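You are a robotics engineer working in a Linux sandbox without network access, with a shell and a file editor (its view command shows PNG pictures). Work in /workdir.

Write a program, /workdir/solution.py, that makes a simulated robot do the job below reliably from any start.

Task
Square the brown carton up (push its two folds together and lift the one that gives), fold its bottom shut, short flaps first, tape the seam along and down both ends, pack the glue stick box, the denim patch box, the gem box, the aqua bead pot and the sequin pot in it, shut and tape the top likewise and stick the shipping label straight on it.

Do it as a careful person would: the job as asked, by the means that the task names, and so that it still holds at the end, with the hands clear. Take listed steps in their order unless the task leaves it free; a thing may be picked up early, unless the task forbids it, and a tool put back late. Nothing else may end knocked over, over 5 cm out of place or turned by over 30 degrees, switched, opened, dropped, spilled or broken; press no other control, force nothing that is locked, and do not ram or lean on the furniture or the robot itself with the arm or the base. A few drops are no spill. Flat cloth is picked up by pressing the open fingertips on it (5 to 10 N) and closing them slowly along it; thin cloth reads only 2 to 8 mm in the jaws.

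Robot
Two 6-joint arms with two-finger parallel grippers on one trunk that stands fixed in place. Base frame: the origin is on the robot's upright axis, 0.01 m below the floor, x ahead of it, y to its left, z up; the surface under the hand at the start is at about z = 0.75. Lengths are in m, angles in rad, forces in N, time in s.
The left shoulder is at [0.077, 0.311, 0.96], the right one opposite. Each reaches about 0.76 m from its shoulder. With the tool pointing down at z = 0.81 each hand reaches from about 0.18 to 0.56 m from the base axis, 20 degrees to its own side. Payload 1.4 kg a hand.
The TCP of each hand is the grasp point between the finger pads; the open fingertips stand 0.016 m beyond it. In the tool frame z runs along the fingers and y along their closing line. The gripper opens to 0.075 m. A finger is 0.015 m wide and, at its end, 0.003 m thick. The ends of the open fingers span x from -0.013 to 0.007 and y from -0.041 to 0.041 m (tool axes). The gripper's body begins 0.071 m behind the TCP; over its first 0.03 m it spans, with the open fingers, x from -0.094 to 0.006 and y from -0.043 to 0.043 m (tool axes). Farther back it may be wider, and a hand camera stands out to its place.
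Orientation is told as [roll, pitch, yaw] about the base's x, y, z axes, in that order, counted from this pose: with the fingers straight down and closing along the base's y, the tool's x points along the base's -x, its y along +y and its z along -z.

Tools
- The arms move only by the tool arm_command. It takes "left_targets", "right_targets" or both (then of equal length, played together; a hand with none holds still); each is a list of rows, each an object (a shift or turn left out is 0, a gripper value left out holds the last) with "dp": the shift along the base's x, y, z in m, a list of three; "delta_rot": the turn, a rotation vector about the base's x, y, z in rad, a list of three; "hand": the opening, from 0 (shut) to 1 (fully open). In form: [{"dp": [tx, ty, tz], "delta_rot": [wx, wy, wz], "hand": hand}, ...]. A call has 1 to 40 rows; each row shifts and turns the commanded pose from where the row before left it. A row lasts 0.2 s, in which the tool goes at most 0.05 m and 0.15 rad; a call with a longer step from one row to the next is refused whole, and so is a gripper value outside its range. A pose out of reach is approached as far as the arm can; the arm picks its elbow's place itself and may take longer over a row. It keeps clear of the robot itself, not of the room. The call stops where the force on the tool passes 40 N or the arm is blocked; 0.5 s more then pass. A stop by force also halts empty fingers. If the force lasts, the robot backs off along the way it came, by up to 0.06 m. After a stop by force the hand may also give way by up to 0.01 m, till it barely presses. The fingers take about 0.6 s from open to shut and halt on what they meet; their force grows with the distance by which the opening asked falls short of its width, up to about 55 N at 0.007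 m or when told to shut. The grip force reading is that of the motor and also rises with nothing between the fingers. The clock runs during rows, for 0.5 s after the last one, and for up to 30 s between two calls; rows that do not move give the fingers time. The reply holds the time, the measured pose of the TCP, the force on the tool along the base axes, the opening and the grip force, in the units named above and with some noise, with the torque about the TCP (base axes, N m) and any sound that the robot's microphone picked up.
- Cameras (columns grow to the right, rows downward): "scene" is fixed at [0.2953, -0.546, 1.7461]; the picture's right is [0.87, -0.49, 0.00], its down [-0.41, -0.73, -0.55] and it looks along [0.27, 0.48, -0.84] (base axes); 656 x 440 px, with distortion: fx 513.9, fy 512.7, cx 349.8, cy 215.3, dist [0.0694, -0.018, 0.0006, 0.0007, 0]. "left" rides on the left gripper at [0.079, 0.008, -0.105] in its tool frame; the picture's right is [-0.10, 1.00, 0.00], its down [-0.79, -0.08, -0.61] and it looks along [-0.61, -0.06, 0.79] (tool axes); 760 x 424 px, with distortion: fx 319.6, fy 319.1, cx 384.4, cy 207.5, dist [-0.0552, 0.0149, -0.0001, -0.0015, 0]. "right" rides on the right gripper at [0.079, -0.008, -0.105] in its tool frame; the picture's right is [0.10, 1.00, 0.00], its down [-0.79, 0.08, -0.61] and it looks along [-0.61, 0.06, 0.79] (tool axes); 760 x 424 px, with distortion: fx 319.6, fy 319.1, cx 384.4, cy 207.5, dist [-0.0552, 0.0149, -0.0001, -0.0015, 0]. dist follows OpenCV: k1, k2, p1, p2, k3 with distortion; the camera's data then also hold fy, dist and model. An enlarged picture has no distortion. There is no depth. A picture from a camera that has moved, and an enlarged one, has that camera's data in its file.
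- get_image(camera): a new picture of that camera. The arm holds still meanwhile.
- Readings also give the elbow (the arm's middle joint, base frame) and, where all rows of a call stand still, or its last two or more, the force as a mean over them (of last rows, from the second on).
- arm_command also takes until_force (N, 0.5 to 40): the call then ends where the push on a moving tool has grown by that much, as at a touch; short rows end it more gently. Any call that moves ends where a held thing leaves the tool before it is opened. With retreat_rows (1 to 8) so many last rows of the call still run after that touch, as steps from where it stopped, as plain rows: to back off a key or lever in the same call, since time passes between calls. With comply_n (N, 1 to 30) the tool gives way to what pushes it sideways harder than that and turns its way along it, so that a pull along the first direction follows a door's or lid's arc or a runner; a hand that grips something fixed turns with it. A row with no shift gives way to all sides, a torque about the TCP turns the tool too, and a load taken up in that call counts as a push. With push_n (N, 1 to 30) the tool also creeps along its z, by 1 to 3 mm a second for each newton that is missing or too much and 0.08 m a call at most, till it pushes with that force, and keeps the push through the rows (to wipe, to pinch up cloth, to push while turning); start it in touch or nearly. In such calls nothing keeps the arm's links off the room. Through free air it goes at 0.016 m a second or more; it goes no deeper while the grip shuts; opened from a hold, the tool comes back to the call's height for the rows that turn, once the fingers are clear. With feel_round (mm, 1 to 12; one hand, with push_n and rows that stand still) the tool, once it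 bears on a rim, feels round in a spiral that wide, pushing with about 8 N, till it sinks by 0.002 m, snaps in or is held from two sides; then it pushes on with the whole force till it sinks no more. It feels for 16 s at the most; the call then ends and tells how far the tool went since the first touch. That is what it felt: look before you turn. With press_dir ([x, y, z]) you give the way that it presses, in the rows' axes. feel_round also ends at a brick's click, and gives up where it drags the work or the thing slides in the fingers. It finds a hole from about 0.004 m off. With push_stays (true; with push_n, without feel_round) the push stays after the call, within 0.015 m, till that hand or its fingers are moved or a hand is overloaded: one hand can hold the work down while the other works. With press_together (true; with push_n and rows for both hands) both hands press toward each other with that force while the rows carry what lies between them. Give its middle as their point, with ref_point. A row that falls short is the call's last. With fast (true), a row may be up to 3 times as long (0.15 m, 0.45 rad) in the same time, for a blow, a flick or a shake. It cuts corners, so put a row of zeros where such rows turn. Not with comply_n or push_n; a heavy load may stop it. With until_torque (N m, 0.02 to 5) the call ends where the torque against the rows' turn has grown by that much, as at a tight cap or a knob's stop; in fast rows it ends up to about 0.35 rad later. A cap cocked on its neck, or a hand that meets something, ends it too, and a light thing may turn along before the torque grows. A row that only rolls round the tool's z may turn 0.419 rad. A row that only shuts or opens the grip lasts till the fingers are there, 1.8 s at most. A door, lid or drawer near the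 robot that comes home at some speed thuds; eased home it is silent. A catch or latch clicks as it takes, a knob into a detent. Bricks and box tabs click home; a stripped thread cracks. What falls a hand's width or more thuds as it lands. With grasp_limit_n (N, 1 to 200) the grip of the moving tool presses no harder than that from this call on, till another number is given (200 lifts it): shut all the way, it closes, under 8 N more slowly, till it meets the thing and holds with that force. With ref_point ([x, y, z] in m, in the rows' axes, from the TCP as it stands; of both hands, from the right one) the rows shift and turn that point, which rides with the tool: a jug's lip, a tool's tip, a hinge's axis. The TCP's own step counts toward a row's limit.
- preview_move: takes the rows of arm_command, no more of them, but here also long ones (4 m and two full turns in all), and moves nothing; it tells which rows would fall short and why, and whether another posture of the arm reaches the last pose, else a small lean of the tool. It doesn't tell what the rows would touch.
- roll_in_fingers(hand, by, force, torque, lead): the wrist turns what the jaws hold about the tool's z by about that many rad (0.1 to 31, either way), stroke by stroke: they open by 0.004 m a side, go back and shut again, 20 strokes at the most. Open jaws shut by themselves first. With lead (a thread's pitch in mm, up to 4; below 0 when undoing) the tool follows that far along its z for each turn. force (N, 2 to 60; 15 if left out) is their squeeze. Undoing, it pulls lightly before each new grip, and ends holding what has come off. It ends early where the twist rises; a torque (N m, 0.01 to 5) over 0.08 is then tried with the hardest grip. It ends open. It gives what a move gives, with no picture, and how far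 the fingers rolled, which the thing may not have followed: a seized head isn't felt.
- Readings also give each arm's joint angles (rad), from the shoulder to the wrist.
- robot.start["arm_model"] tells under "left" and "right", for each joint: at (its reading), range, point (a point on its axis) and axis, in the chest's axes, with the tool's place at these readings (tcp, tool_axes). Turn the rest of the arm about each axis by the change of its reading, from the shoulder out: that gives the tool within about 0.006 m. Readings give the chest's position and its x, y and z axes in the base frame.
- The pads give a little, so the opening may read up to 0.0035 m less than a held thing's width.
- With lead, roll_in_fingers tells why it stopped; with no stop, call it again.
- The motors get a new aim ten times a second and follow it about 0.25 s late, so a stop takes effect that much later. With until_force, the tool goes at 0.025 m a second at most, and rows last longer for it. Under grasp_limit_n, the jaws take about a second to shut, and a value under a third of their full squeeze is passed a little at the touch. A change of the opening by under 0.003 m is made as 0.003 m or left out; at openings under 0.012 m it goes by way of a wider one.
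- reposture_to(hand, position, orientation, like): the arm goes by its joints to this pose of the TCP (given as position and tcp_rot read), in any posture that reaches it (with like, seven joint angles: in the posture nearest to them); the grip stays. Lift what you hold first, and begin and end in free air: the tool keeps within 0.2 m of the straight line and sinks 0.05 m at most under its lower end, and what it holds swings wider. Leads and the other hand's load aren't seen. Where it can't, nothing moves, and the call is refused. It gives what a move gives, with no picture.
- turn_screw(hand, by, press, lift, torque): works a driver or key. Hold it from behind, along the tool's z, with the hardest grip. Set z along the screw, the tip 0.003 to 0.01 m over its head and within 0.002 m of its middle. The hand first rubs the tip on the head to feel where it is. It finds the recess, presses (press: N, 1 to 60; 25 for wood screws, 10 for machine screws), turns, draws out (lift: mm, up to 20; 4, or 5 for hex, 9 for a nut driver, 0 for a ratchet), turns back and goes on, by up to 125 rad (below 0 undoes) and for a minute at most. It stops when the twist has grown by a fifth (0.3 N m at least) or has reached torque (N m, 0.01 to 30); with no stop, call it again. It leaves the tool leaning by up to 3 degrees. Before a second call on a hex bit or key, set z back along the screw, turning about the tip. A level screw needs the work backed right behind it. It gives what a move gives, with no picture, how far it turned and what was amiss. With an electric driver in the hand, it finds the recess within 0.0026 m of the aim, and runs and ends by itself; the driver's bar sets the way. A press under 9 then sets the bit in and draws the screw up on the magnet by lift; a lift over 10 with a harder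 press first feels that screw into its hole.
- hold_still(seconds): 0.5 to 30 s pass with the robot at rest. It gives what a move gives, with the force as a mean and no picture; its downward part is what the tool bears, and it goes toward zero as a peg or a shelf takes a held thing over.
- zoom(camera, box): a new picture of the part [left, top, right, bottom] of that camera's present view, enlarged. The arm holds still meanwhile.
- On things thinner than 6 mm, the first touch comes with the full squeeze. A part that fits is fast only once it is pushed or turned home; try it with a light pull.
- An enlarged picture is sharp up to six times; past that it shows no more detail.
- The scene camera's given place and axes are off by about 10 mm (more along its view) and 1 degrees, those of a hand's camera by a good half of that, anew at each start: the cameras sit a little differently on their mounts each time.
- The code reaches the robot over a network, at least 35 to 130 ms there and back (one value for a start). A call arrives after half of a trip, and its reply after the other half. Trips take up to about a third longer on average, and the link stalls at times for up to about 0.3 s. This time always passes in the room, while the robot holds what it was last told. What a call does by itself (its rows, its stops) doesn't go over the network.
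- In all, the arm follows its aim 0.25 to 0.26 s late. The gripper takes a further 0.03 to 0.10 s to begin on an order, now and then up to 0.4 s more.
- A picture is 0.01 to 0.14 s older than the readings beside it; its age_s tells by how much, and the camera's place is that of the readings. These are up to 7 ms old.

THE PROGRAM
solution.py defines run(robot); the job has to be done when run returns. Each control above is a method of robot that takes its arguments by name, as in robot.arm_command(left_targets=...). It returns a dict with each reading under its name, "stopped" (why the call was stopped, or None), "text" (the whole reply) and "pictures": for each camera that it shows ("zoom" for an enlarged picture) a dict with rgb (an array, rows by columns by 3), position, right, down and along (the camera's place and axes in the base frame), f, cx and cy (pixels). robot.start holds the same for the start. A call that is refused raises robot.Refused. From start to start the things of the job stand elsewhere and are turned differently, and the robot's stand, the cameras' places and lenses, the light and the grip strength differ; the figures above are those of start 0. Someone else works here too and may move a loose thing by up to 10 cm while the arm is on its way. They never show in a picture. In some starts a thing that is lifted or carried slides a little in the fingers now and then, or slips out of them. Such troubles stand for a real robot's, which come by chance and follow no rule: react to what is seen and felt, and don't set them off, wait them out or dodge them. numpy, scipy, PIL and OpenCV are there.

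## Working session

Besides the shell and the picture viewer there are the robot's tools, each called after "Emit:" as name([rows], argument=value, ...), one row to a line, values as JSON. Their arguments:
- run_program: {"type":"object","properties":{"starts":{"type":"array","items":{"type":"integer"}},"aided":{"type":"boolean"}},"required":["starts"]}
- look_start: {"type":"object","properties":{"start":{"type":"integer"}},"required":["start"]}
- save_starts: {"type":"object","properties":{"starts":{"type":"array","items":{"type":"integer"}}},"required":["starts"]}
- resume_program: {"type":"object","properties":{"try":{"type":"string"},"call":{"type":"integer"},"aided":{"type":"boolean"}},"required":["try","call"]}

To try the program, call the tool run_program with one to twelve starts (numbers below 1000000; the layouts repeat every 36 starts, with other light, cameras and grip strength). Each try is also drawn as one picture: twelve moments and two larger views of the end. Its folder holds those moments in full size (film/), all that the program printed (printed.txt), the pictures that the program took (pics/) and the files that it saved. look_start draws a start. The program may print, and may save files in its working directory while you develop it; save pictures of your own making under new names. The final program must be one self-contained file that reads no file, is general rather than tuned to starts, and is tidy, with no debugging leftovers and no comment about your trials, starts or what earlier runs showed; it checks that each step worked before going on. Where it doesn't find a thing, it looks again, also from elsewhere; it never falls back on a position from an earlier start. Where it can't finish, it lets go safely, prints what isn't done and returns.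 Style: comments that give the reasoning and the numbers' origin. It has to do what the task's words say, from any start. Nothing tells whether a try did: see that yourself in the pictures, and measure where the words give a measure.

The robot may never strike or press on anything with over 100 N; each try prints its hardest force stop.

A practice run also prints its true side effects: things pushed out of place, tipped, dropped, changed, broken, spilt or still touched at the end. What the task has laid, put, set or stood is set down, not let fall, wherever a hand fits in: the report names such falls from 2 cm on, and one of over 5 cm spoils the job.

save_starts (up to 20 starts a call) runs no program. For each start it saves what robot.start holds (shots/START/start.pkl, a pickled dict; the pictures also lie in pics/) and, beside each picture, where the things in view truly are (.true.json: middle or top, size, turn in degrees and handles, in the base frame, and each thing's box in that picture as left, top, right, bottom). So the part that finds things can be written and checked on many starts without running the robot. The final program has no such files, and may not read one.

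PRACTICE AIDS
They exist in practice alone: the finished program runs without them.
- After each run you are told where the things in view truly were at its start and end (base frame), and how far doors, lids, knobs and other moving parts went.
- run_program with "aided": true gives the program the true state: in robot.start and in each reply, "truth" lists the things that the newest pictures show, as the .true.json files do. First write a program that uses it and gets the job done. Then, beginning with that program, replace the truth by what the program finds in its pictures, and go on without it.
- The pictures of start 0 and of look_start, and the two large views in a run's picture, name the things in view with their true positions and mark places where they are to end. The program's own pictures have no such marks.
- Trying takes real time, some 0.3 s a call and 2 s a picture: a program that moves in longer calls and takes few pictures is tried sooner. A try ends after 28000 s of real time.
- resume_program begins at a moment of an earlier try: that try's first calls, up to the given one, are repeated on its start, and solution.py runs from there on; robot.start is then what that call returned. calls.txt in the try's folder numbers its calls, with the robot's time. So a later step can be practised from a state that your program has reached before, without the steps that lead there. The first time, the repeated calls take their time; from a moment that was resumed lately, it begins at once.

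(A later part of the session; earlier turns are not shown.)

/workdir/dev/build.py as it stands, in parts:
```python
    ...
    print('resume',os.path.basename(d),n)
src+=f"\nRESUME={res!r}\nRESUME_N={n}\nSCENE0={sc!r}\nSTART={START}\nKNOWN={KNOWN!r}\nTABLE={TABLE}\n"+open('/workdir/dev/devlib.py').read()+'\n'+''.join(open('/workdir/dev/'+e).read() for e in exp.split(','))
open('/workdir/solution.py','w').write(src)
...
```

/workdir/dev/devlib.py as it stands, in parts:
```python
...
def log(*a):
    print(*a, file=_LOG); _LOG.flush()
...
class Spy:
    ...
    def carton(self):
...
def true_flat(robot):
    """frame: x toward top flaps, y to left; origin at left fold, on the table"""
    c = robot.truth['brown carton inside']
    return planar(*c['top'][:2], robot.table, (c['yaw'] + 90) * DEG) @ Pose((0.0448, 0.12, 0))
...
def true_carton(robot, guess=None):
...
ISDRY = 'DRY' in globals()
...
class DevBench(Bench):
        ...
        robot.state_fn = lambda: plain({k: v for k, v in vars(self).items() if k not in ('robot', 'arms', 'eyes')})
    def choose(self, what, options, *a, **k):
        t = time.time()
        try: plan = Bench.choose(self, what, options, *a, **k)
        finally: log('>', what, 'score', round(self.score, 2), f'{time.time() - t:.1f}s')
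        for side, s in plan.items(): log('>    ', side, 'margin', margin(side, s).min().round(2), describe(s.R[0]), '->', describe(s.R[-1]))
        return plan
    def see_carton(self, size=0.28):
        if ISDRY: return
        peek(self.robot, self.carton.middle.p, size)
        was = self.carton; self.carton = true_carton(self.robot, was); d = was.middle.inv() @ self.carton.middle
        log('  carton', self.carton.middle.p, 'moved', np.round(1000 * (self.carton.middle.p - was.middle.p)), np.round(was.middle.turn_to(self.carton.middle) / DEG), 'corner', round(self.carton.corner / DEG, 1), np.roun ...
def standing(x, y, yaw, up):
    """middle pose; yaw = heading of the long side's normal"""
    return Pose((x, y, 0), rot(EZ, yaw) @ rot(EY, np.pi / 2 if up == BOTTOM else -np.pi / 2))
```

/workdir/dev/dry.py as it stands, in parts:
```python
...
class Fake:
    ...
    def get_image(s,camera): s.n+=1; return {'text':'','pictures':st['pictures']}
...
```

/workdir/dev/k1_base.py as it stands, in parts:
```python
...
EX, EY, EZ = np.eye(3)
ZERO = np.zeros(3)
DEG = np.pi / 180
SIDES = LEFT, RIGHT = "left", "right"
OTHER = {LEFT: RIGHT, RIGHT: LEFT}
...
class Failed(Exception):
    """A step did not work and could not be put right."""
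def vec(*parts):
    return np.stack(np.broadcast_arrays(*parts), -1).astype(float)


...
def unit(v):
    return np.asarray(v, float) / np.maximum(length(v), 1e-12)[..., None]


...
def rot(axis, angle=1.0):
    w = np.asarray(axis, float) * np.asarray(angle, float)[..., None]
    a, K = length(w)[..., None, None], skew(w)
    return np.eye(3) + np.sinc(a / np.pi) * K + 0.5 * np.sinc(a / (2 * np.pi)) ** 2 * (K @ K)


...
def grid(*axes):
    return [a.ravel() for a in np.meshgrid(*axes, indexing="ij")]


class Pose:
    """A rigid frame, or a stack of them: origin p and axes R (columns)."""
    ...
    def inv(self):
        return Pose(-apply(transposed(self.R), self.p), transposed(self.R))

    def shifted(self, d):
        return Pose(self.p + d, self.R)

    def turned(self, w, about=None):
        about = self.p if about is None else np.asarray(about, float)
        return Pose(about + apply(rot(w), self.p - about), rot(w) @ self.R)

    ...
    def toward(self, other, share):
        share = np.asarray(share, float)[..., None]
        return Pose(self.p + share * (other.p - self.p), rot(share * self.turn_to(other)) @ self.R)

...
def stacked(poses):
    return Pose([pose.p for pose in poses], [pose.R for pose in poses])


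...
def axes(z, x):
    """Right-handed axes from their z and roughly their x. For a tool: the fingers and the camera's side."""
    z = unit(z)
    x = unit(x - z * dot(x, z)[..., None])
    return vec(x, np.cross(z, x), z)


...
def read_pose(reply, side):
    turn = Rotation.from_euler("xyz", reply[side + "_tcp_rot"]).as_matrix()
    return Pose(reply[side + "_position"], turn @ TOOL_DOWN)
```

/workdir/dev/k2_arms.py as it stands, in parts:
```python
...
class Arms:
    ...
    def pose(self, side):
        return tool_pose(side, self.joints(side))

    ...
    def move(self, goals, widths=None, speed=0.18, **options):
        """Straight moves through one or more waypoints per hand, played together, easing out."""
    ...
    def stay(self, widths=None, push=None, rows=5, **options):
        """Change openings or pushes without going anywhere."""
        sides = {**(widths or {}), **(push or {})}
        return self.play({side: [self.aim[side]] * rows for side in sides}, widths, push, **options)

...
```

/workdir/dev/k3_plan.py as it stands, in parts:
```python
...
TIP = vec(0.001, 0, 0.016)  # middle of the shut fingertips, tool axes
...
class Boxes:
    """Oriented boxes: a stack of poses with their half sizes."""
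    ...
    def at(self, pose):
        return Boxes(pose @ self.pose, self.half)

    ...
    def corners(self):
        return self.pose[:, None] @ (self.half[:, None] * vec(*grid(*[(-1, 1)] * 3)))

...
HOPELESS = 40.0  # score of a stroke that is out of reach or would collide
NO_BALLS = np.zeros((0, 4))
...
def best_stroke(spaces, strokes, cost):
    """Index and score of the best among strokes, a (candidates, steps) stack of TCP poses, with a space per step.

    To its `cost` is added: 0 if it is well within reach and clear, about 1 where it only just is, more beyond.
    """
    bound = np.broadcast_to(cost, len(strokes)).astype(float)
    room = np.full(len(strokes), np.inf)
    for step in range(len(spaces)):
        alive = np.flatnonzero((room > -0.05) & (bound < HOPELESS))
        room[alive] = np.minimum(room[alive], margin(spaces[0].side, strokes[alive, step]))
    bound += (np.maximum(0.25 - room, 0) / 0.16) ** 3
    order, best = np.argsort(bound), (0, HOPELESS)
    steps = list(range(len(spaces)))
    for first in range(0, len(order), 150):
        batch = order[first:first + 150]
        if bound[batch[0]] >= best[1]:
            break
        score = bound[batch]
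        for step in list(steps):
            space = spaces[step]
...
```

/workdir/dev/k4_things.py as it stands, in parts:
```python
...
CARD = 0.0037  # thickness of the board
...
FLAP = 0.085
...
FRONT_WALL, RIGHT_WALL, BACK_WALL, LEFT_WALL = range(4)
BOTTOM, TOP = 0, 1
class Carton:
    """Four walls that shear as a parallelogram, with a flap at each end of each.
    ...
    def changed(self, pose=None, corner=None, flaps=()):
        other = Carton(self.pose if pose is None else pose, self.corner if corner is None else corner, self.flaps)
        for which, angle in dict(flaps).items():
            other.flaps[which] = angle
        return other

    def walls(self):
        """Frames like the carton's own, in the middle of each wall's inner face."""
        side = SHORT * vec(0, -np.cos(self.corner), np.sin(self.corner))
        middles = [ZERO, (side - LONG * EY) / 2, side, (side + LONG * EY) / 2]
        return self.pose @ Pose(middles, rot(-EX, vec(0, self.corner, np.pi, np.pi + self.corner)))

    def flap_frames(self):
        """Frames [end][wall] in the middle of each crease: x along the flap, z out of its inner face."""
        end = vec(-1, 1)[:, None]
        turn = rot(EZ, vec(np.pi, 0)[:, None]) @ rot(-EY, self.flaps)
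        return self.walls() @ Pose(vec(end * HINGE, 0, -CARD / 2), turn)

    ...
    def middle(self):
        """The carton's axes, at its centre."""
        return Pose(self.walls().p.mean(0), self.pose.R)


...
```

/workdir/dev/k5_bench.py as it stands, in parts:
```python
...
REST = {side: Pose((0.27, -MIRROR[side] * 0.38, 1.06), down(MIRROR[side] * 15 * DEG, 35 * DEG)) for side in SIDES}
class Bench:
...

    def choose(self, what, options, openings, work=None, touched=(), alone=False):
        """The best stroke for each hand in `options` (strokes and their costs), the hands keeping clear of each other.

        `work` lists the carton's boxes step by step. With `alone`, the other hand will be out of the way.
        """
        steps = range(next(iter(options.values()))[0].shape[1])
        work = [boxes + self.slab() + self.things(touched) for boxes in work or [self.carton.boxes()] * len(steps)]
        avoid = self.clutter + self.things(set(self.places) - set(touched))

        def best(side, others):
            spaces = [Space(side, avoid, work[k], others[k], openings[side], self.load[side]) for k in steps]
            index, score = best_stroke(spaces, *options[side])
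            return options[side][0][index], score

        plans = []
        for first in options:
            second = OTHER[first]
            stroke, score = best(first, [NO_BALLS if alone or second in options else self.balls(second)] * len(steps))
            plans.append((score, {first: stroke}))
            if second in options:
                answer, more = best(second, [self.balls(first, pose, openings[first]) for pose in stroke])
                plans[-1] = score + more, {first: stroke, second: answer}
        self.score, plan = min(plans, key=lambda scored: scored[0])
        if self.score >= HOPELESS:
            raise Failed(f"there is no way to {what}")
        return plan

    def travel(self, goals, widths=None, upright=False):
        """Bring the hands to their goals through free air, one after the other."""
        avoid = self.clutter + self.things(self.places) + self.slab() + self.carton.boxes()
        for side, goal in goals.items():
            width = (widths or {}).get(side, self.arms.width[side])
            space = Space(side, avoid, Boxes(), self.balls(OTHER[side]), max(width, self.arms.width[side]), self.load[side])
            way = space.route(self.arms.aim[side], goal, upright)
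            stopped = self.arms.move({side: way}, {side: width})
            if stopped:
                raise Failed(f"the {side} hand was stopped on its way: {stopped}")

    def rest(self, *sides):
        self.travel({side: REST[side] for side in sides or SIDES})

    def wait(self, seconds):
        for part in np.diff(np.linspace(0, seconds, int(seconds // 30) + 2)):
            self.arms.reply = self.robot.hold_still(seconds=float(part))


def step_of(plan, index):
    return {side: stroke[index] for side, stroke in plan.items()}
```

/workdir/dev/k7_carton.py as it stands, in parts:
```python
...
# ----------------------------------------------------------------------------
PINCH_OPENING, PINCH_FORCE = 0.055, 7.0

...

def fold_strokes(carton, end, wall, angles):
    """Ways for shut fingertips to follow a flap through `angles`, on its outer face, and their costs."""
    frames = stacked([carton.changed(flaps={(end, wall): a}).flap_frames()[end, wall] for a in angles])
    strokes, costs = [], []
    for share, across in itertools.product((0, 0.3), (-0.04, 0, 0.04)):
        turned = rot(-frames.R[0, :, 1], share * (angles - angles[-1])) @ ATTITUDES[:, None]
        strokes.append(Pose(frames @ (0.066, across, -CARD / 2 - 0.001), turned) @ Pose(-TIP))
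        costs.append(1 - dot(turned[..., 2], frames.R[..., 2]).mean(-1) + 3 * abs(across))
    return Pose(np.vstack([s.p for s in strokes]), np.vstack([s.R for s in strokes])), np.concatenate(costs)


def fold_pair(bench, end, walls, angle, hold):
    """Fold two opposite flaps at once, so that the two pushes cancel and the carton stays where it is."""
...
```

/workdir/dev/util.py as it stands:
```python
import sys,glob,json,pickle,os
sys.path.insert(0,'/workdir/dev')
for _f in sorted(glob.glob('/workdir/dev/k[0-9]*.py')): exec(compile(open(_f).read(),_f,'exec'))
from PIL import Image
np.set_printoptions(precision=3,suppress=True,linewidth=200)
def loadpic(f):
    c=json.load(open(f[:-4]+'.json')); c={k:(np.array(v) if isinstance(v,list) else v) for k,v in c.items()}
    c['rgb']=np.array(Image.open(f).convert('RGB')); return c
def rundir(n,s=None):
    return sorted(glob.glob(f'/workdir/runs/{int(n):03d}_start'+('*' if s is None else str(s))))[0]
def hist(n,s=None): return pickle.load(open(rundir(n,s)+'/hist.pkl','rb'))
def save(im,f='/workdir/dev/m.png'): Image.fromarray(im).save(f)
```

View /workdir/dev/m.png

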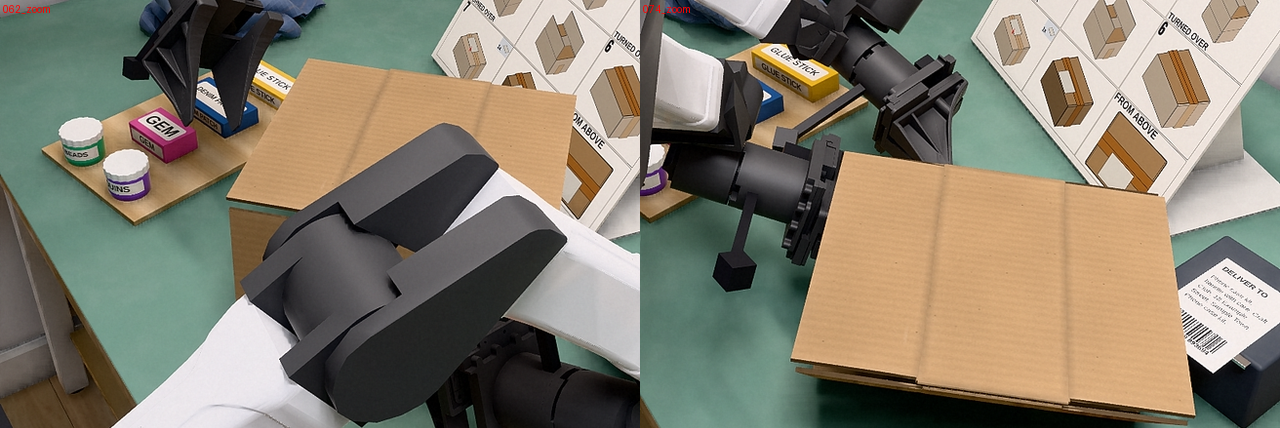

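```bash
cd /workdir && cat > /tmp/a.py <<'E'
exec(open('/workdir/dev/util.py').read())
H=hist(30)
for h in H[2:8]:
    T={t['name']:t for t in h['truth']}
    print(h['n'],h['t'],[ (n[13:],t['centre'],t.get('axis')) for n,t in T.items() if 'wall' in n or n=='brown carton'])
    for s in SIDES: print('   ',s,(read_pose(h,s)@TIP),Pose(*h['aim'][s])@TIP, h[s+'_moment'])
E
python3 /tmp/a.py; ls runs/030_start28/film
```

```text
33 141.8 [('', [0.49, 0.028, 0.75], None), ('right wall', [0.478, -0.088, 0.837], [-0.99, 0.1, 0.0]), ('left wall', [0.503, 0.155, 0.836], [-0.99, 0.1, 0.0]), ('back wall', [0.491, 0.039, 0.923], [-0.99, 0.1, 0.0])]
    left [0.497 0.165 0.83 ] [0.5   0.153 0.836] [0.02, 0.05, -0.14]
    right [ 0.47 -0.09  0.84] [ 0.473 -0.093  0.837] [-0.07, 0.07, 0.11]
34 143.0 [('', [0.491, 0.027, 0.75], None), ('right wall', [0.479, -0.088, 0.837], [-0.99, 0.1, 0.0]), ('left wall', [0.504, 0.155, 0.836], [-0.99, 0.1, 0.0]), ('back wall', [0.492, 0.04, 0.923], [-0.99, 0.1, 0.0])]
    left [0.495 0.162 0.83 ] [0.5   0.153 0.836] [0.35, 0.09, 0.05]
    right [ 0.469 -0.089  0.84 ] [ 0.473 -0.093  0.837] [-0.19, 0.08, -0.07]
35 144.2 [('', [0.487, 0.027, 0.773], None), ('right wall', [0.477, -0.088, 0.856], [-0.99, 0.11, 0.03]), ('left wall', [0.504, 0.154, 0.863], [-0.99, 0.11, 0.03]), ('back wall', [0.494, 0.039, 0.946], [-0.99, 0.11, 0.03])]
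    left [0.496 0.161 0.858] [0.5   0.153 0.861] [0.39, -0.18, 0.02]
    right [ 0.468 -0.089  0.86 ] [ 0.473 -0.093  0.862] [-0.16, -0.13, -0.08]
36 146.2 [('', [0.455, 0.004, 0.83], None), ('right wall', [0.468, -0.108, 0.883], [-0.9, 0.1, 0.42]), ('left wall', [0.518, 0.125, 0.934], [-0.9, 0.1, 0.42]), ('back wall', [0.53, 0.013, 0.987], [-0.9, 0.1, 0.42])]
    left [0.477 0.133 0.907] [0.487 0.136 0.906] [0.15, -0.21, 0.11]
    right [ 0.462 -0.108  0.91 ] [ 0.467 -0.111  0.91 ] [-0.14, -0.1, -0.13]
37 148.0 [('', [0.467, -0.028, 0.852], None), ('right wall', [0.467, -0.123, 0.889], [-0.84, 0.19, 0.51]), ('left wall', [0.56, 0.09, 0.96], [-0.84, 0.19, 0.51]), ('back wall', [0.56, -0.005, 0.996], [-0.84, 0.19, 0.51])]
    left [0.459 0.104 0.941] [0.475 0.119 0.93 ] [-0.01, -0.14, -0.03]
    right [ 0.45  -0.113  0.949] [ 0.462 -0.128  0.936] [-0.08, -0.06, -0.16]
38 149.9 [('', [0.477, -0.075, 0.837], None), ('right wall', [0.482, -0.158, 0.889], [-0.68, 0.36, 0.64]), ('left wall', [0.599, 0.055, 0.892], [-0.68, 0.36, 0.64]), ('back wall', [0.604, -0.028, 0.944], [-0.68, 0.36, 0.64])]
    left [0.449 0.089 0.943] [0.462 0.101 0.931] [0.06, -0.12, 0.04]
    right [ 0.447 -0.131  0.949] [ 0.456 -0.146  0.936] [-0.14, 0.07, -0.07]
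00_87s.png
01_93s.png
02_93s.png
03_123s.png
04_135s.png
05_143s.png
06_143s.png
07_152s.png
08_166s.png
09_176s.png
10_176s.png
11_179s.png
```

View /workdir/runs/030_start28/film.png

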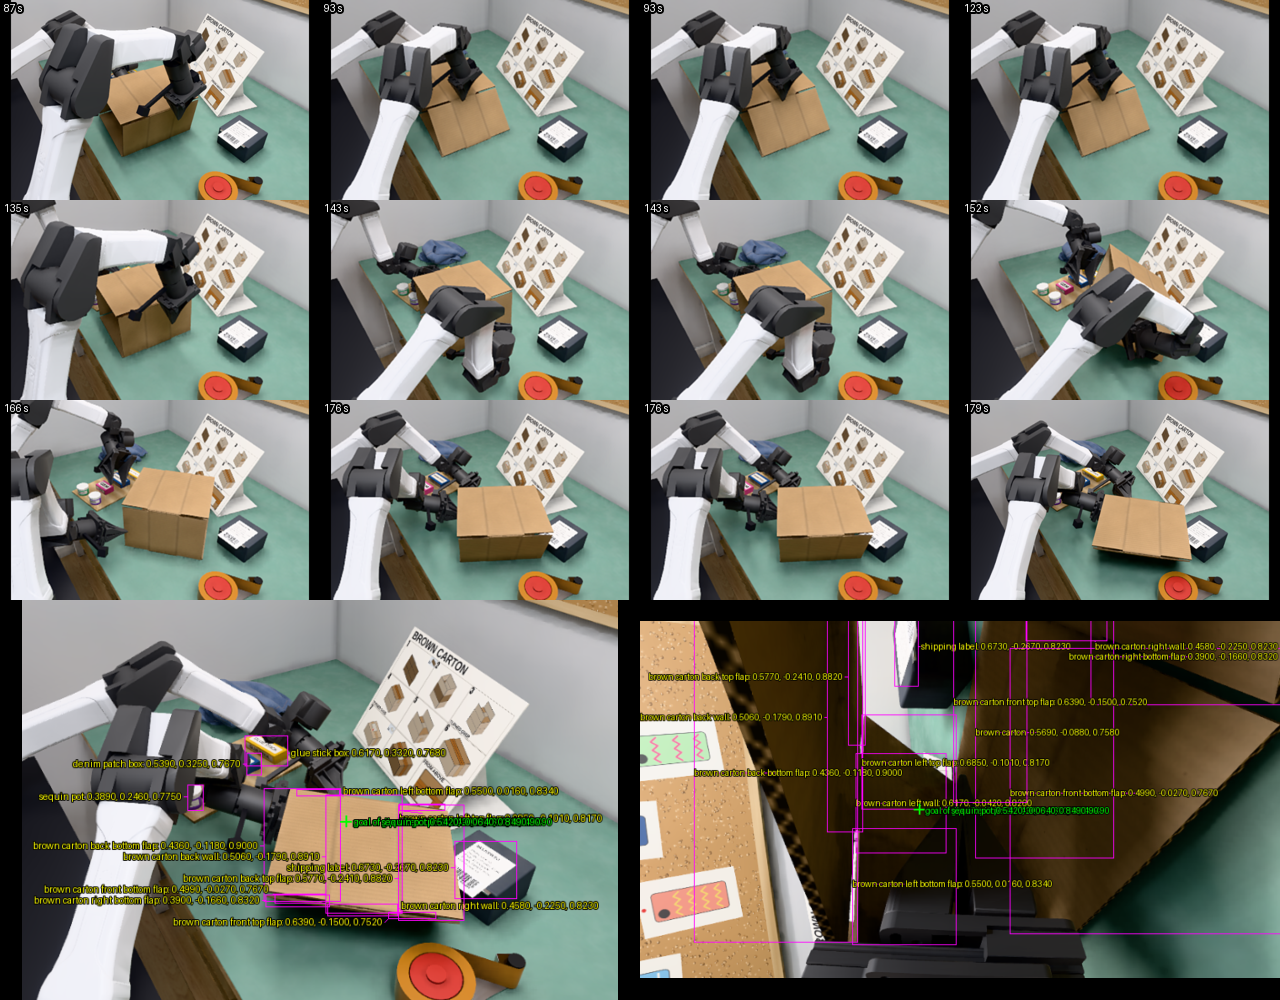

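```bash
cd /workdir && cat > dev/e8.py <<'E'
def experiment(robot, A):
    b=DevBench(robot,A)
    def rel():
        if ISDRY: return
        b.carton=true_carton(robot,b.carton); W=b.carton.walls()
        log('     ',[np.round(1000*((W[w].inv()@A.pose(s))@(TIP+np.array([(0,0.029,0),(0,-0.029,0)])))).astype(int).tolist() for s,w in((LEFT,3),(RIGHT,1))])
    rel(); b.wait(3); rel()
    P=dict(A.aim); mid=(P[LEFT]@TIP+P[RIGHT]@TIP)/2; ax=unit(P[LEFT]@TIP-P[RIGHT]@TIP)
    for d in (0.02,0.045,0.07):
        A.move({s:P[s].shifted(d*EZ) for s in SIDES},speed=0.05); rel()
    for a in (4,8,14,22,35):
        A.move({s:P[s].turned(ax*a*DEG,mid).shifted(0.07*EZ) for s in SIDES},speed=0.05); rel()
    robot.get_image(camera=LEFT);robot.get_image(camera=RIGHT)
E
dev/B e8.py 28 030 35
```

```text
resume 030_start28 35
dry calls 11 worst margin (np.float64(0.192), 2, 'left', array([0.461, 0.139, 0.882]))
```

Emit:
resume_program(try="030_start28", call=35, aided=true)

```text
start 28: the program ran to its end; ended at 160 s after 11 calls; force stops 0; side effects: none; picture: runs/031_start28/film.png
truly, at the start (base frame, m): brown carton middle [0.493, 0.022, 0.75], turned -91.0 degrees; glue stick box middle [0.617, 0.331, 0.768], turned -80.0 degrees; brown carton inside top [0.449, 0.023, 0.836], turned -91.0 degrees; denim patch box middle [0.538, 0.317, 0.767], turned -80.0 degrees; gem box middle [0.458, 0.303, 0.769], turned -80.0 degrees; aqua bead pot middle [0.373, 0.334, 0.775], turned -80.0 degrees; sequin pot middle [0.389, 0.245, 0.775], turned -80.0 degrees; shipping label middle [0.673, -0.267, 0.823], turned -87.0 degrees; brown carton back bottom flap middle [0.396, -0.145, 0.76], turned to 0.0 degrees (shut 90.0, open 0.0); brown carton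 front bottom flap middle [0.4, 0.024, 0.75], turned to 0.0 degrees (shut 90.0, open 0.0); brown carton right bottom flap middle [0.399, -0.181, 0.753], turned to -0.0 degrees (shut 90.0, open 0.0); brown carton left bottom flap middle [0.404, 0.059, 0.757], turned to 0.0 degrees (shut 90.0, open 0.0); brown carton back wall middle [0.49, -0.147, 0.76], turned to 178.0 degrees (shut 90.0, open 0.0); brown carton right wall middle [0.489, -0.183, 0.753], turned to 2.0 degrees (shut 90.0, open 0.0); brown carton left wall middle [0.494, 0.057, 0.757], turned to 2.0 degrees (shut 90.0, open 0.0); brown carton back top flap middle [0.583, -0.15, 0.76], turned to 0.0 degrees (shut 90.0, open 0.0)
truly, at the end (base frame, m): brown carton middle [0.469, 0.084, 0.884], turned -135.0 degrees; shipping label middle [0.673, -0.267, 0.823], turned -87.0 degrees; brown carton right bottom flap middle [0.456, -0.051, 0.974], turned to 0.2 degrees (shut 90.0, open 0.0); brown carton front bottom flap middle [0.469, 0.084, 0.978], turned to 0.1 degrees (shut 90.0, open 0.0); brown carton right wall middle [0.456, -0.051, 0.884], turned to 101.1 degrees (shut 90.0, open 0.0); brown carton right top flap middle [0.455, -0.051, 0.795], turned to -0.0 degrees (shut 90.0, open 0.0); brown carton left bottom flap middle [0.626, 0.123, 0.974], turned to 0.2 degrees (shut 90.0, open 0.0); brown carton left wall middle [0.626, 0.123, 0.884], turned to 101.1 degrees (shut 90.0, open 0.0); brown carton front top flap middle [0.469, 0.084, 0.791], turned to 0.4 degrees (shut 90.0, open 0.0); brown carton back bottom flap middle [0.613, -0.012, 0.978], turned to -0.0 degrees (shut 90.0, open 0.0); brown carton back wall middle [0.613, -0.012, 0.884], turned to 78.9 degrees (shut 90.0, open 0.0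); brown carton left top flap middle [0.626, 0.123, 0.795], turned to 0.0 degrees (shut 90.0, open 0.0); brown carton back top flap middle [0.613, -0.012, 0.791], turned to 0.2 degrees (shut 90.0, open 0.0); order board middle [0.499, 0.311, 0.752], turned -80.0 degrees; red tape gun middle [0.451, -0.377, 0.777], turned 5.0 degrees; label feeder middle [0.699, -0.266, 0.785], turned -87.0 degrees
truly, parts that move: brown carton back bottom flap turns from 90 (shut) to 0 (open) degrees: 0 at the start, 0 to 0 on the way, -0 at the end; brown carton front bottom flap turns from 90 (shut) to 0 (open) degrees: 0 at the start, 0 to 0.1 on the way, 0.1 at the end; brown carton right bottom flap turns from 90 (shut) to 0 (open) degrees: -0 at the start, -0 to 0.2 on the way, 0.2 at the end; brown carton left bottom flap turns from 90 (shut) to 0 (open) degrees: 0 at the start, 0 to 0.2 on the way, 0.2 at the end; brown carton back wall turns from 90 (shut) to 0 (open) degrees: 178 at the start, 45 to 178 on the way, 78.9 at the end; brown carton right wall turns from 90 (shut) to 0 (open) degrees: 2 at the start, 2 to 135 on the way, 101.1 at the end; brown carton left wall turns from 90 (shut) to 0 (open) degrees: 2 at the start, 2 to 135 on the way, 101.1 at the end; brown carton back top flap turns from 90 (shut) to 0 (open) degrees: 0 at the start, 0 to 0.2 on the way, 0.2 at the end
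```

```bash
cd /workdir && dev/L t 2 640
```

```text
runs/031_start28
 [[[11, 21, -5], [-17, -30, -6]], [[2, -26, -11], [-5, 31, -11]]]
#36 hold t=147.8 | L[0.494 0.172 0.861] e[1 4 -4] r[1 0 1] F[5 9 -6] w55.4 | R[0.466 -0.111 0.855] e[0 -4 -9] r[0 2 -1] F[4 -9 -8] w54.8 C[0.486, 0.027, 0.772] y-96 t3 W=96.6
 [[[11, 21, -5], [-17, -30, -6]], [[2, -26, -11], [-5, 31, -11]]]
#37 | L[0.495 0.171 0.881] e[1 4 -4] r[1 0 1] F[4 10 -6] w55.4 | R[0.466 -0.111 0.874] e[0 -4 -10] r[0 2 -1] F[5 -10 -8] w54.8 C[0.485, 0.026, 0.791] y-96 t3 W=96.9
 [[[11, 21, -5], [-16, -30, -6]], [[2, -27, -11], [-5, 31, -11]]]
#38 | L[0.494 0.171 0.905] e[0 4 -5] r[1 1 1] F[0 8 -6] w55.4 | R[0.467 -0.111 0.897] e[0 -4 -11] r[0 3 -1] F[5 -10 -8] w54.8 C[0.484, 0.026, 0.815] y-96 t4 W=97.0
 [[[12, 21, -5], [-16, -30, -6]], [[3, -27, -11], [-5, 31, -10]]]
#39 | L[0.495 0.171 0.931] e[1 4 -3] r[1 1 1] F[3 10 -5] w55.4 | R[0.466 -0.111 0.924] e[0 -4 -10] r[0 3 -1] F[6 -10 -7] w54.8 C[0.484, 0.026, 0.841] y-96 t4 W=97.1
 [[[12, 21, -5], [-15, -30, -5]], [[3, -27, -11], [-4, 31, -11]]]
#40 | L[0.495 0.171 0.933] e[1 3 -2] r[1 0 1] F[1 8 -6] w55.4 | R[0.464 -0.111 0.921] e[-2 -4 -13] r[-1 2 -1] F[-3 -10 -7] w54.8 C[0.478, 0.027, 0.84] y-97 t6 W=98.2
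 [[[13, 22, -4], [-14, -29, -5]], [[4, -27, -11], [-4, 30, -11]]]
#41 | L[0.496 0.171 0.934] e[2 3 -2] r[1 0 1] F[1 8 -7] w55.4 | R[0.466 -0.11 0.924] e[-1 -3 -10] r[-1 2 -1] F[-2 -9 -6] w54.8 C[0.473, 0.027, 0.842] y-97 t10 W=97.7
 [[[13, 23, -4], [-14, -28, -5]], [[4, -27, -11], [-3, 30, -11]]]
#42 | L[0.497 0.171 0.935] e[2 4 -2] r[1 0 1] F[-1 8 -5] w55.4 | R[0.467 -0.11 0.924] e[1 -3 -11] r[-1 2 -2] F[-4 -9 -7] w54.8 C[0.464, 0.029, 0.842] y-97 t16 W=97.2
 [[[13, 25, -4], [-14, -27, -5]], [[5, -28, -11], [-3, 30, -11]]]
#43 | L[0.486 0.148 0.937] e[-9 -20 0] r[-1 0 -3] F[-9 -1 0] w55.4 | R[0.458 -0.096 0.93 ] e[-9 11 -6] r[0 2 2] F[-1 -1 -6] w54.8 C[0.448, 0.029, 0.889] y-124 t59 W=124.3
 [[[-28, -69, -3], [-24, -127, -6]], [[-19, -42, -11], [6, 10, -11]]]
#44 | L[0.484 0.139 0.945] e[-13 -29 6] r[-3 0 -4] F[-10 -4 -1] w55.4 | R[0.46 -0.092 0.938] e[-8 16 1] r[1 0 3] F[0 0 -6] w54.8 C[0.469, 0.084, 0.884] y-135 t90 W=101.1
 [[[-66, -95, 62], [-42, -141, 88]], [[-70, -37, -7], [-28, -5, -30]]]
real time 29
```

View /workdir/dev/m.png

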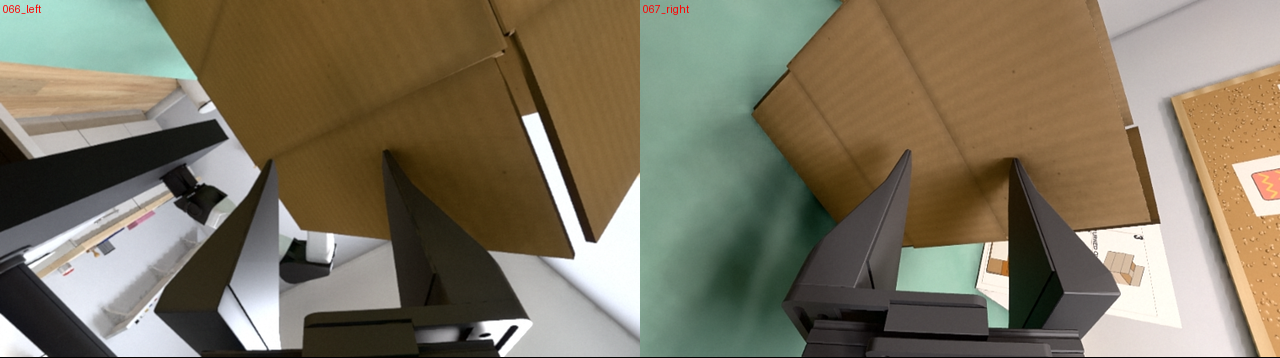

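```bash
cd /workdir && python3 - <<'E'
s=open('dev/k7_carton.py').read()
a=s.index('PINCH_OPENING, '); b=s.index('def fold_strokes')
s=s[:a]+'''PINCH_OPENING, PINCH_FORCE = 0.055, 6.0
FLAP_OPENING, FLAP_GRIP = 0.035, 25.0


def carton_way(bench, goal):
    """Poses of the carton's middle from where it is to `goal`, just clear of the table, and its boxes at each.

    The first and the last pose come twice, for the hands to come and to go.
    """
    start = bench.carton.middle
    shape = bench.carton.boxes().at(start.inv())

    def afloat(pose, gap):
        return pose.shifted((bench.table + gap - shape.at(pose).corners()[..., 2].min()) * EZ)

    way = stacked([start] * 2 + [afloat(start.toward(goal, s), 0.016) for s in np.linspace(0, 1, 5)] + [afloat(goal, 0)] * 2)
    return way, [shape.at(pose) for pose in way]


def carry_by_flap(bench, goal, end):
    """Take one of the open flaps at `end` in the jaws and set the carton's middle at `goal`."""
    arms, carton = bench.arms, bench.carton
    way, boxes = carton_way(bench, goal)
    wall, across, slant, face = grid(range(4), (-0.05, -0.025, 0, 0.025, 0.05), np.arange(-40, 41, 10) * DEG, (-1, 1))
    grips = Pose(vec(FLAP - 0.02, across, 0), rot(EZ, slant) @ axes(-EX, face[:, None] * EY))
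    grips = carton.middle.inv() @ carton.flap_frames()[end][wall] @ grips
    strokes = way @ grips[:, None] @ Pose(vec(0, 0, np.r_[-0.06, np.zeros(len(way) - 2), -0.06]))
    plan = bench.choose_hand("carry the carton", strokes, slant**2 + 5 * np.abs(across), FLAP_OPENING, boxes)
    side, = plan
    bench.rest(OTHER[side])
    bench.travel(step_of(plan, 0), {side: FLAP_OPENING})
    arms.move(step_of(plan, 1), speed=0.06)
    arms.stay({side: 0}, rows=1, grasp_limit_n=FLAP_GRIP)
    arms.move({side: plan[side][2:-1]}, speed=0.1)
    arms.stay({side: FLAP_OPENING}, rows=1)
    arms.move(step_of(plan, -1), speed=0.1)
    bench.carton = carton.changed(way[-1] @ carton.middle.inv() @ carton.pose)


def carry_pinched(bench, goal):
    """Pinch the carton between the open fingertips of both hands, on its short walls, and set its middle at `goal`."""
    arms, carton = bench.arms, bench.carton
    way, boxes = carton_way(bench, goal)
    gaps = np.r_[0.035, np.zeros(len(way) - 2), 0.035]
    around, lean = grid(np.arange(0, 360, 7.5) * DEG, np.arange(-45, 46, 5) * DEG)
    options, inward = {}, {}
    for wall in (LEFT_WALL, RIGHT_WALL):
        face = carton.middle.inv() @ carton.walls()[wall]
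        side = RIGHT if carton.walls()[wall].R[1, 2] > 0 else LEFT
        hand = Pose(vec(0, 0, -CARD - gaps), (rot(EZ, around) @ rot(EY, lean))[:, None]) @ Pose(-TIP)
        options[side] = way @ face @ hand, lean**2
        inward[side] = (way @ face).R[..., 2]
    widths = dict.fromkeys(SIDES, PINCH_OPENING)
    plan = bench.choose("turn the carton", options, widths, boxes)
    bench.travel(step_of(plan, 0), widths)
    arms.move(step_of(plan, 1), speed=0.04)
    for k in range(1, len(way) - 1):
        arms.move(step_of(plan, k), speed=0.08, push={side: PINCH_FORCE * inward[side][k] for side in SIDES})
    arms.stay(push=dict.fromkeys(SIDES, ZERO), rows=3)
    arms.move(step_of(plan, -1), speed=0.06)
    bench.carton = carton.changed(way[-1] @ carton.middle.inv() @ carton.pose)


'''+s[b:]
open('dev/k7_carton.py','w').write(s)
s=open('dev/k5_bench.py').read()
s=s.replace('''    def choose(self, what, options, openings, work=None, touched=(), alone=False):
        """The best stroke''','''    def weigh(self, options, openings, work=None, touched=(), alone=False):
        """Score and plan: the best stroke''')
s=s.replace('''        self.score, plan = min(plans, key=lambda scored: scored[0])
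        if self.score >= HOPELESS:
            raise Failed(f"there is no way to {what}")
        return plan
''','''        return min(plans, key=lambda scored: scored[0])

    def decide(self, what, plans):
        score, plan = min(plans, key=lambda scored: scored[0])
        if score >= HOPELESS:
            raise Failed(f"there is no way to {what}")
        return plan

    def choose(self, what, options, openings, work=None, touched=()):
        return self.decide(what, [self.weigh(options, openings, work, touched)])

    def choose_hand(self, what, strokes, cost, opening, work=None, touched=()):
        """A plan for whichever hand does it better."""
        return self.decide(what, [self.weigh({side: (strokes, cost)}, {side: opening}, work, touched, True) for side in SIDES])
''')
open('dev/k5_bench.py','w').write(s)
s=open('dev/devlib.py').read()
a=s.index('    def choose(self, what'); b=s.index('        for side, s in plan.items()')
s=s[:a]+'''    def decide(self, what, plans):
        log('>', what, 'scores', [round(float(p[0]), 2) for p in plans])
        plan = Bench.decide(self, what, plans)
'''+s[b:]
open('dev/devlib.py','w').write(s)
E
cat > dev/e7.py <<'E'
def experiment(robot, A):
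    b=DevBench(robot,A)
    b.carton=true_carton(robot,Carton(true_flat(robot)@Pose((0,-0.12,CARD)),90*DEG))
    carry_by_flap(b,standing(0.45,-0.04,25*DEG,BOTTOM),BOTTOM)
    b.see_carton()
    p=fold_pair(b,BOTTOM,(LEFT_WALL,RIGHT_WALL),130*DEG,0)
    b.see_carton()
E
dev/B e7.py 28 026 30
```

```text
resume 026_start28 30
['return self.play({side: p[leg].toward(p[leg + 1], share) for side, p in points.items()}, widths, **options)', 'goal = {side: self._lead(side, path[min(i, len(path) - 1)], pushes[side][i])', 'raise Failed(f"the {side} hand can\'t reach {np.round(goal.p, 3)}")', "Failed: the left hand can't reach [0.334 0.171 0.902]"]
> carry the carton scores [10.72, 17.07]
>     left margin -1.58 z[ 0.98 -0.12 -0.17] cam[-0.18 -0.05 -0.98] -> z[-0.15 -0.08 -0.98] cam[-0.86 -0.48  0.17]
dry calls 1 worst margin (np.float64(0.272), 1, 'right', array([ 0.266, -0.372,  1.059]))
```

```bash
cd /workdir && python3 - <<'E'
s=open('dev/k3_plan.py').read()
s=s.replace("(room > -0.05)","(room > 0)").replace("    bound += (np.maximum(0.25 - room, 0) / 0.16) ** 3\n","    bound += np.where(room > 0, (np.maximum(0.25 - room, 0) / 0.16) ** 3, HOPELESS)\n")
open('dev/k3_plan.py','w').write(s)
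E
cat > dev/off.py <<'E'
exec(open('/workdir/dev/util.py').read())
class FakeArms:
    aim=dict(REST); width={s:0.0 for s in SIDES}
def bench0(table=0.74):
    b=object.__new__(Bench); b.arms=FakeArms(); b.table=table; b.places={}; b.clutter=Boxes(); b.load={s:NO_BALLS for s in SIDES}; return b
def put(b,x,y,R,flaps=np.zeros((2,4))):
    c=Carton(Pose(),np.pi/2,flaps); c=c.changed(Pose((x,y,0),R)@c.middle.inv())
    b.carton=c.changed(c.pose.shifted((b.table-c.boxes().corners()[...,2].min())*EZ)); return b.carton
def standR(yaw,up): return rot(EZ,yaw*DEG)@rot(EY,np.pi/2 if up==BOTTOM else -np.pi/2)
E
cat > /tmp/a.py <<'E'
exec(open('/workdir/dev/off.py').read())
b=bench0()
for sx,sy,syaw in ((0.49,0.03,-6),(0.40,-0.05,-15),(0.42,0,20),(0.42,0,50)):
  carton=put(b,sx,sy,rot(EZ,syaw*DEG))
  for gx,gy in ((0.36,0),(0.44,0)):
    out=[]
    for gyaw in range(-150,181,30):
        way,boxes=carton_way(b,Pose((gx,gy,0),standR(gyaw+syaw,BOTTOM)))
        wall, across, slant, face = grid(range(4), (-0.05, 0, 0.05), np.arange(-60, 61, 10) * DEG, (-1, 1))
        grips = Pose(vec(FLAP - 0.02, across, 0), rot(EZ, slant) @ axes(-EX, face[:, None] * EY))
        grips = carton.middle.inv() @ carton.flap_frames()[0][wall] @ grips
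        strokes = way @ grips[:, None] @ Pose(vec(0, 0, np.r_[-0.05, np.zeros(len(way) - 2), -0.05]))
        r=[b.weigh({s:(strokes,0.3*slant**2)},{s:0.035},boxes,(),True)[0] for s in SIDES]
        out.append(f"{gyaw}:"+'/'.join('-' if x>=40 else f'{x:.1f}' for x in r))
    print(sx,sy,syaw,'->',gx,' '.join(out))
E
python3 /tmp/a.py
```

```text
0.49 0.03 -6 -> 0.36 -150:1.7/- -120:-/- -90:-/- -60:-/1.7 -30:-/- 0:-/- 30:-/- 60:5.5/- 90:3.4/- 120:-/- 150:-/5.5 180:-/4.3
0.49 0.03 -6 -> 0.44 -150:0.8/- -120:-/- -90:-/- -60:-/4.4 -30:-/- 0:-/- 30:-/- 60:-/- 90:1.5/- 120:-/- 150:-/3.6 180:-/-
0.4 -0.05 -15 -> 0.36 -150:2.3/0.4 -120:-/1.1 -90:-/1.1 -60:-/1.1 -30:-/- 0:-/- 30:-/- 60:12.8/- 90:1.7/- 120:-/- 150:-/- 180:-/1.7
0.4 -0.05 -15 -> 0.44 -150:17.5/1.1 -120:-/1.1 -90:-/1.1 -60:-/1.7 -30:-/- 0:-/- 30:-/- 60:-/- 90:1.7/- 120:-/- 150:-/28.8 180:-/4.2
0.42 0 20 -> 0.36 -150:-/- -120:-/- -90:-/1.7 -60:-/- -30:-/- 0:-/- 30:32.0/- 60:1.1/- 90:1.1/- 120:1.1/32.0 150:1.1/1.8 180:-/-
0.42 0 20 -> 0.44 -150:-/- -120:-/- -90:-/2.8 -60:-/- -30:-/- 0:-/- 30:-/- 60:1.1/- 90:1.1/- 120:1.1/29.3 150:1.1/- 180:-/-
0.42 0 50 -> 0.36 -150:-/- -120:-/1.1 -90:-/- -60:-/- -30:23.3/- 0:23.3/- 30:1.6/- 60:1.6/- 90:1.6/6.8 120:1.6/1.7 150:-/- 180:-/-
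0.42 0 50 -> 0.44 -150:-/- -120:-/2.5 -90:-/- -60:-/- -30:-/- 0:23.3/- 30:1.6/- 60:1.6/- 90:1.6/5.2 120:1.6/- 150:-/- 180:-/-
```

```bash
cd /workdir && python3 - <<'E'
s=open('dev/k7_carton.py').read()
a=s.index('def carry_by_flap'); b=s.index('    side, = plan')
s=s[:a]+'''def carry_by_flap(bench, goals, end):
    """Take one of the open flaps at `end` in the jaws and set the carton's middle at the best of the `goals`."""
    arms, carton = bench.arms, bench.carton
    wall, across, slant, face = grid(range(4), np.linspace(-1, 1, 5), np.arange(-60, 61, 10) * DEG, (-1, 1))
    grips = Pose(vec(FLAP - 0.022, across * np.where(wall % 2, 0.05, 0.08), 0), rot(EZ, slant) @ axes(-EX, face[:, None] * EY))
    grips = carton.middle.inv() @ carton.flap_frames()[end][wall] @ grips
    plans = []
    for goal, cost in goals:
        way, boxes = carton_way(bench, goal)
        off = vec(np.r_[0.05, np.zeros(len(way) - 2), 0.05] * (1 if end == TOP else -1), 0, 0)
        plans += bench.weigh_hands(way @ grips[:, None].shifted(off), cost + 0.5 * slant**2 + 0.2 * across**2, FLAP_OPENING, boxes)
    plan = bench.decide("carry the carton", plans)
'''+s[b:]
s=s.replace('''speed=0.1)
    bench.carton = carton.changed(way[-1] @ carton.middle.inv() @ carton.pose)''','''speed=0.1)
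    bench.carton = carton.changed(plan[side][-2] @ plan[side][1].inv() @ carton.pose)''')
open('dev/k7_carton.py','w').write(s)
s=open('dev/k5_bench.py').read()
a=s.index('    def choose_hand'); b=s.index('    def travel')
s=s[:a]+'''    def weigh_hands(self, strokes, cost, opening, work=None, touched=()):
        """Scored plans for work that either hand may do by itself."""
        return [self.weigh({side: (strokes, cost)}, {side: opening}, work, touched, True) for side in SIDES]

'''+s[b:]
open('dev/k5_bench.py','w').write(s)
E
cat > dev/e7.py <<'E'
def experiment(robot, A):
    b=DevBench(robot,A)
    b.carton=true_carton(robot,Carton(true_flat(robot)@Pose((0,-0.12,CARD)),90*DEG))
    carry_by_flap(b,[(standing(x,-0.04,a*DEG,BOTTOM),0) for x in (0.4,0.45) for a in range(0,360,20)],BOTTOM)
    b.see_carton()
    carry_by_flap(b,[(standing(0.45,-0.04,a*DEG,BOTTOM),0) for a in (25,205)],BOTTOM)
    b.see_carton()
    p=fold_pair(b,BOTTOM,(LEFT_WALL,RIGHT_WALL),130*DEG,0)
    b.see_carton()
E
time dev/B e7.py 28 026 30
```

```text
resume 026_start28 30
> carry the carton scores [40.0, 40.0, 40.0, 40.0, 40.0, 40.0, 2.53, 40.0, 40.0, 40.0, 40.0, 40.0, 40.0, 40.0, 40.0, 3.38, 40.0, 2.96, 40.0, 40.0, 1.72, 40.0, 40.0, 40.0, 40.0, 31.38, 40.0, 31.38, 40.0, 1.34, 40.0, 6.69, 40.0, 31.38, 40.0, 40.0, 40.0, 40.0, 40.0, 40.0, 40.0, 40.0, 4.66, 40.0, 2.81, 40.0, 40.0, 40.0, 40.0, 40.0, 40.0, 2.6, 40.0, 40.0, 40.0, 40.0, 1.42, 40.0, 8.28, 40.0, 40.0, 31.38, 40.0, 31.38, 40.0, 1.95, 40.0, 34.25, 40.0, 40.0, 40.0, 40.0]
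>     right margin 0.11 z[ 0.93 -0.12 -0.34] cam[-0.35 -0.03 -0.94] -> z[-0.08  0.33 -0.94] cam[-0.23  0.91  0.34]
> carry the carton scores [0.45, 19.14, 0.29, 0.24]
>     right margin 0.32 z[-0.16  0.62 -0.77] cam[ 0.19 -0.74 -0.64] -> z[ 0.56  0.31 -0.77] cam[-0.67 -0.37 -0.64]
> fold the flaps scores [0.62]
>     right margin 0.27 z[ 0.09  0.95 -0.29] cam[-0.39 -0.24 -0.89] -> z[ 0.29  0.59 -0.75] cam[-0.09 -0.77 -0.63]
>     left margin 0.66 z[ 0.44 -0.78 -0.45] cam[-0.23  0.38 -0.89] -> z[ 0.17 -0.3  -0.94] cam[-0.47  0.81 -0.34]
dry calls 22 worst margin (np.float64(0.075), 9, 'right', array([ 0.308, -0.098,  1.078]))
real	0m3.625s
user	0m3.559s
sys	0m0.261s
```

```bash
cd /workdir && sed -i "s/'scores', \[round(float(p\[0\]), 2) for p in plans\]/'scores', sorted(round(float(p[0]), 2) for p in plans)[:3]/" dev/devlib.py && dev/B e7.py 28 026 30 | tail -1
```

```text
dry calls 22 worst margin (np.float64(0.075), 9, 'right', array([ 0.308, -0.098,  1.078]))
```

Emit:
resume_program(try="026_start28", call=30, aided=true)

```text
start 28: the program ran to its end; ended at 137 s after 2 calls; force stops 0; side effects: none; picture: runs/032_start28/film.png
truly, at the start (base frame, m): brown carton middle [0.493, 0.022, 0.75], turned -91.0 degrees; glue stick box middle [0.617, 0.331, 0.768], turned -80.0 degrees; brown carton inside top [0.449, 0.023, 0.836], turned -91.0 degrees; denim patch box middle [0.538, 0.317, 0.767], turned -80.0 degrees; gem box middle [0.458, 0.303, 0.769], turned -80.0 degrees; aqua bead pot middle [0.373, 0.334, 0.775], turned -80.0 degrees; sequin pot middle [0.389, 0.245, 0.775], turned -80.0 degrees; shipping label middle [0.673, -0.267, 0.823], turned -87.0 degrees; brown carton back bottom flap middle [0.396, -0.145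, 0.76], turned to 0.0 degrees (shut 90.0, open 0.0); brown carton front bottom flap middle [0.4, 0.024, 0.75], turned to 0.0 degrees (shut 90.0, open 0.0); brown carton right bottom flap middle [0.399, -0.181, 0.753], turned to -0.0 degrees (shut 90.0, open 0.0); brown carton left bottom flap middle [0.404, 0.059, 0.757], turned to 0.0 degrees (shut 90.0, open 0.0); brown carton back wall middle [0.49, -0.147, 0.76], turned to 178.0 degrees (shut 90.0, open 0.0); brown carton right wall middle [0.489, -0.183, 0.753], turned to 2.0 degrees (shut 90.0, open 0.0); brown carton left wall middle [0.494, 0.057, 0.757], turned to 2.0 degrees (shut 90.0, open 0.0); brown carton back top flap middle [0.583, -0.15, 0.76], turned to 0.0 degrees (shut 90.0, open 0.0)
truly, at the end (base frame, m): brown carton middle [0.486, 0.024, 0.75], turned -96.0 degrees; glue stick box middle [0.617, 0.332, 0.768], turned -80.0 degrees; brown carton inside top [0.442, 0.029, 0.836], turned -96.0 degrees; aqua bead pot middle [0.373, 0.335, 0.775], turned -80.0 degrees; sequin pot middle [0.389, 0.246, 0.775], turned -80.0 degrees; shipping label middle [0.673, -0.267, 0.823], turned -87.0 degrees; brown carton right bottom flap middle [0.384, -0.081, 0.836], turned to 0.0 degrees (shut 90.0, open 0.0); brown carton right wall middle [0.474, -0.091, 0.837], turned to 93.9 degrees (shut 90.0, open 0.0); brown carton back bottom flap middle [0.394, 0.046, 0.923], turned to 0.0 degrees (shut 90.0, open 0.0); brown carton front bottom flap middle [0.393, 0.034, 0.75], turned to 0.1 degrees (shut 90.0, open 0.0); brown carton right top flap middle [0.563, -0.1, 0.836], turned to -0.0 degrees (shut 90.0, open 0.0); brown carton back wall middle [0.487, 0.036, 0.923], turned to 86.1 degrees (shut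 90.0, open 0.0); red tape gun middle [0.451, -0.377, 0.777], turned 5.0 degrees; brown carton back top flap middle [0.581, 0.026, 0.923], turned to 0.0 degrees (shut 90.0, open 0.0); brown carton left bottom flap middle [0.41, 0.161, 0.836], turned to -0.0 degrees (shut 90.0, open 0.0); brown carton front top flap middle [0.579, 0.014, 0.75], turned to 0.4 degrees (shut 90.0, open 0.0)
truly, parts that move: brown carton back bottom flap turns from 90 (shut) to 0 (open) degrees: 0 at the start, 0 to 0 on the way, 0 at the end; brown carton front bottom flap turns from 90 (shut) to 0 (open) degrees: 0 at the start, 0 to 0.1 on the way, 0.1 at the end; brown carton right bottom flap turns from 90 (shut) to 0 (open) degrees: -0 at the start, -0 to -0 on the way, 0 at the end; brown carton left bottom flap turns from 90 (shut) to 0 (open) degrees: 0 at the start, 0 to 0 on the way, -0 at the end; brown carton back wall turns from 90 (shut) to 0 (open) degrees: 178 at the start, 45 to 178 on the way, 86.1 at the end; brown carton right wall turns from 90 (shut) to 0 (open) degrees: 2 at the start, 2 to 135 on the way, 93.9 at the end; brown carton left wall turns from 90 (shut) to 0 (open) degrees: 2 at the start, 2 to 135 on the way, 93.9 at the end; brown carton back top flap turns from 90 (shut) to 0 (open) degrees: 0 at the start, 0 to 0 on the way, 0 at the end
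['carry_by_flap(b,[(standing(x,-0.04,a*DEG,BOTTOM),0) for x in (0.4,0.45) for a in range(0,360,20)],BOTTOM)', 'bench.travel(step_of(plan, 0), {side: FLAP_OPENING})', 'raise Failed(f"the {side} hand was stopped on its way: {stopped}")', '<run_path>.Failed: the right hand was stopped on its way: out of reach']
```

```bash
cd /workdir && dev/L zoom 3 520
```

```text
runs/032_start28
true_carton residual 0.0032142532686231877
> carry the carton scores [1.34, 1.42, 1.72]
> right margin 0.11 z[0.93 -0.12 -0.34] cam[-0.35 -0.03 -0.94] -> z[-0.08 0.33 -0.94] cam[-0.23 0.91 0.34]
#31 | L[0.27 0.379 1.058] e[0 -1 -2] r[0 0 0] F[4 1 4] w0.0 C[0.486, 0.024, 0.75] y-96 t0 W=93.9
#32 | R[0.32 -0.164 0.882] e[5 -94 -4] r[-6 2 -15] F[3 6 -1] w35.0 !! right hand out of reach, approached as far as the arm can: row 16 (row 16: the arm would meet the robot's body; short by 0.011 m and 0.122 rad)
Traceback (most recent call last):
 File "solution.py", line 924, in run
 experiment(spy, arms)
 ~~~~~~~~~~^^^^^^^^^^^
 File "solution.py", line 988, in experiment
 carry_by_flap(b,[(standing(x,-0.04,a*DEG,BOTTOM),0) for x in (0.4,0.45) for a in range(0,360,20)],BOTTOM)
 ~~~~~~~~~~~~~^^^^^^^^^^^^^^^^^^^^^^^^^^^^^^^^^^^^^^^^^^^^^^^^^^^^^^^^^^^^^^^^^^^^^^^^^^^^^^^^^^^^^^^^^^^^
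 File "solution.py", line 731, in carry_by_flap
 bench.travel(step_of(plan, 0), {side: FLAP_OPENING})
 ~~~~~~~~~~~~^^^^^^^^^^^^^^^^^^^^^^^^^^^^^^^^^^^^^^^^
 File "solution.py", line 681, in travel
 raise Failed(f"the {side} hand was stopped on its way: {stopped}")
<run_path>.Failed: the right hand was stopped on its way: out of reach
real time 10
```

View /workdir/dev/m.png

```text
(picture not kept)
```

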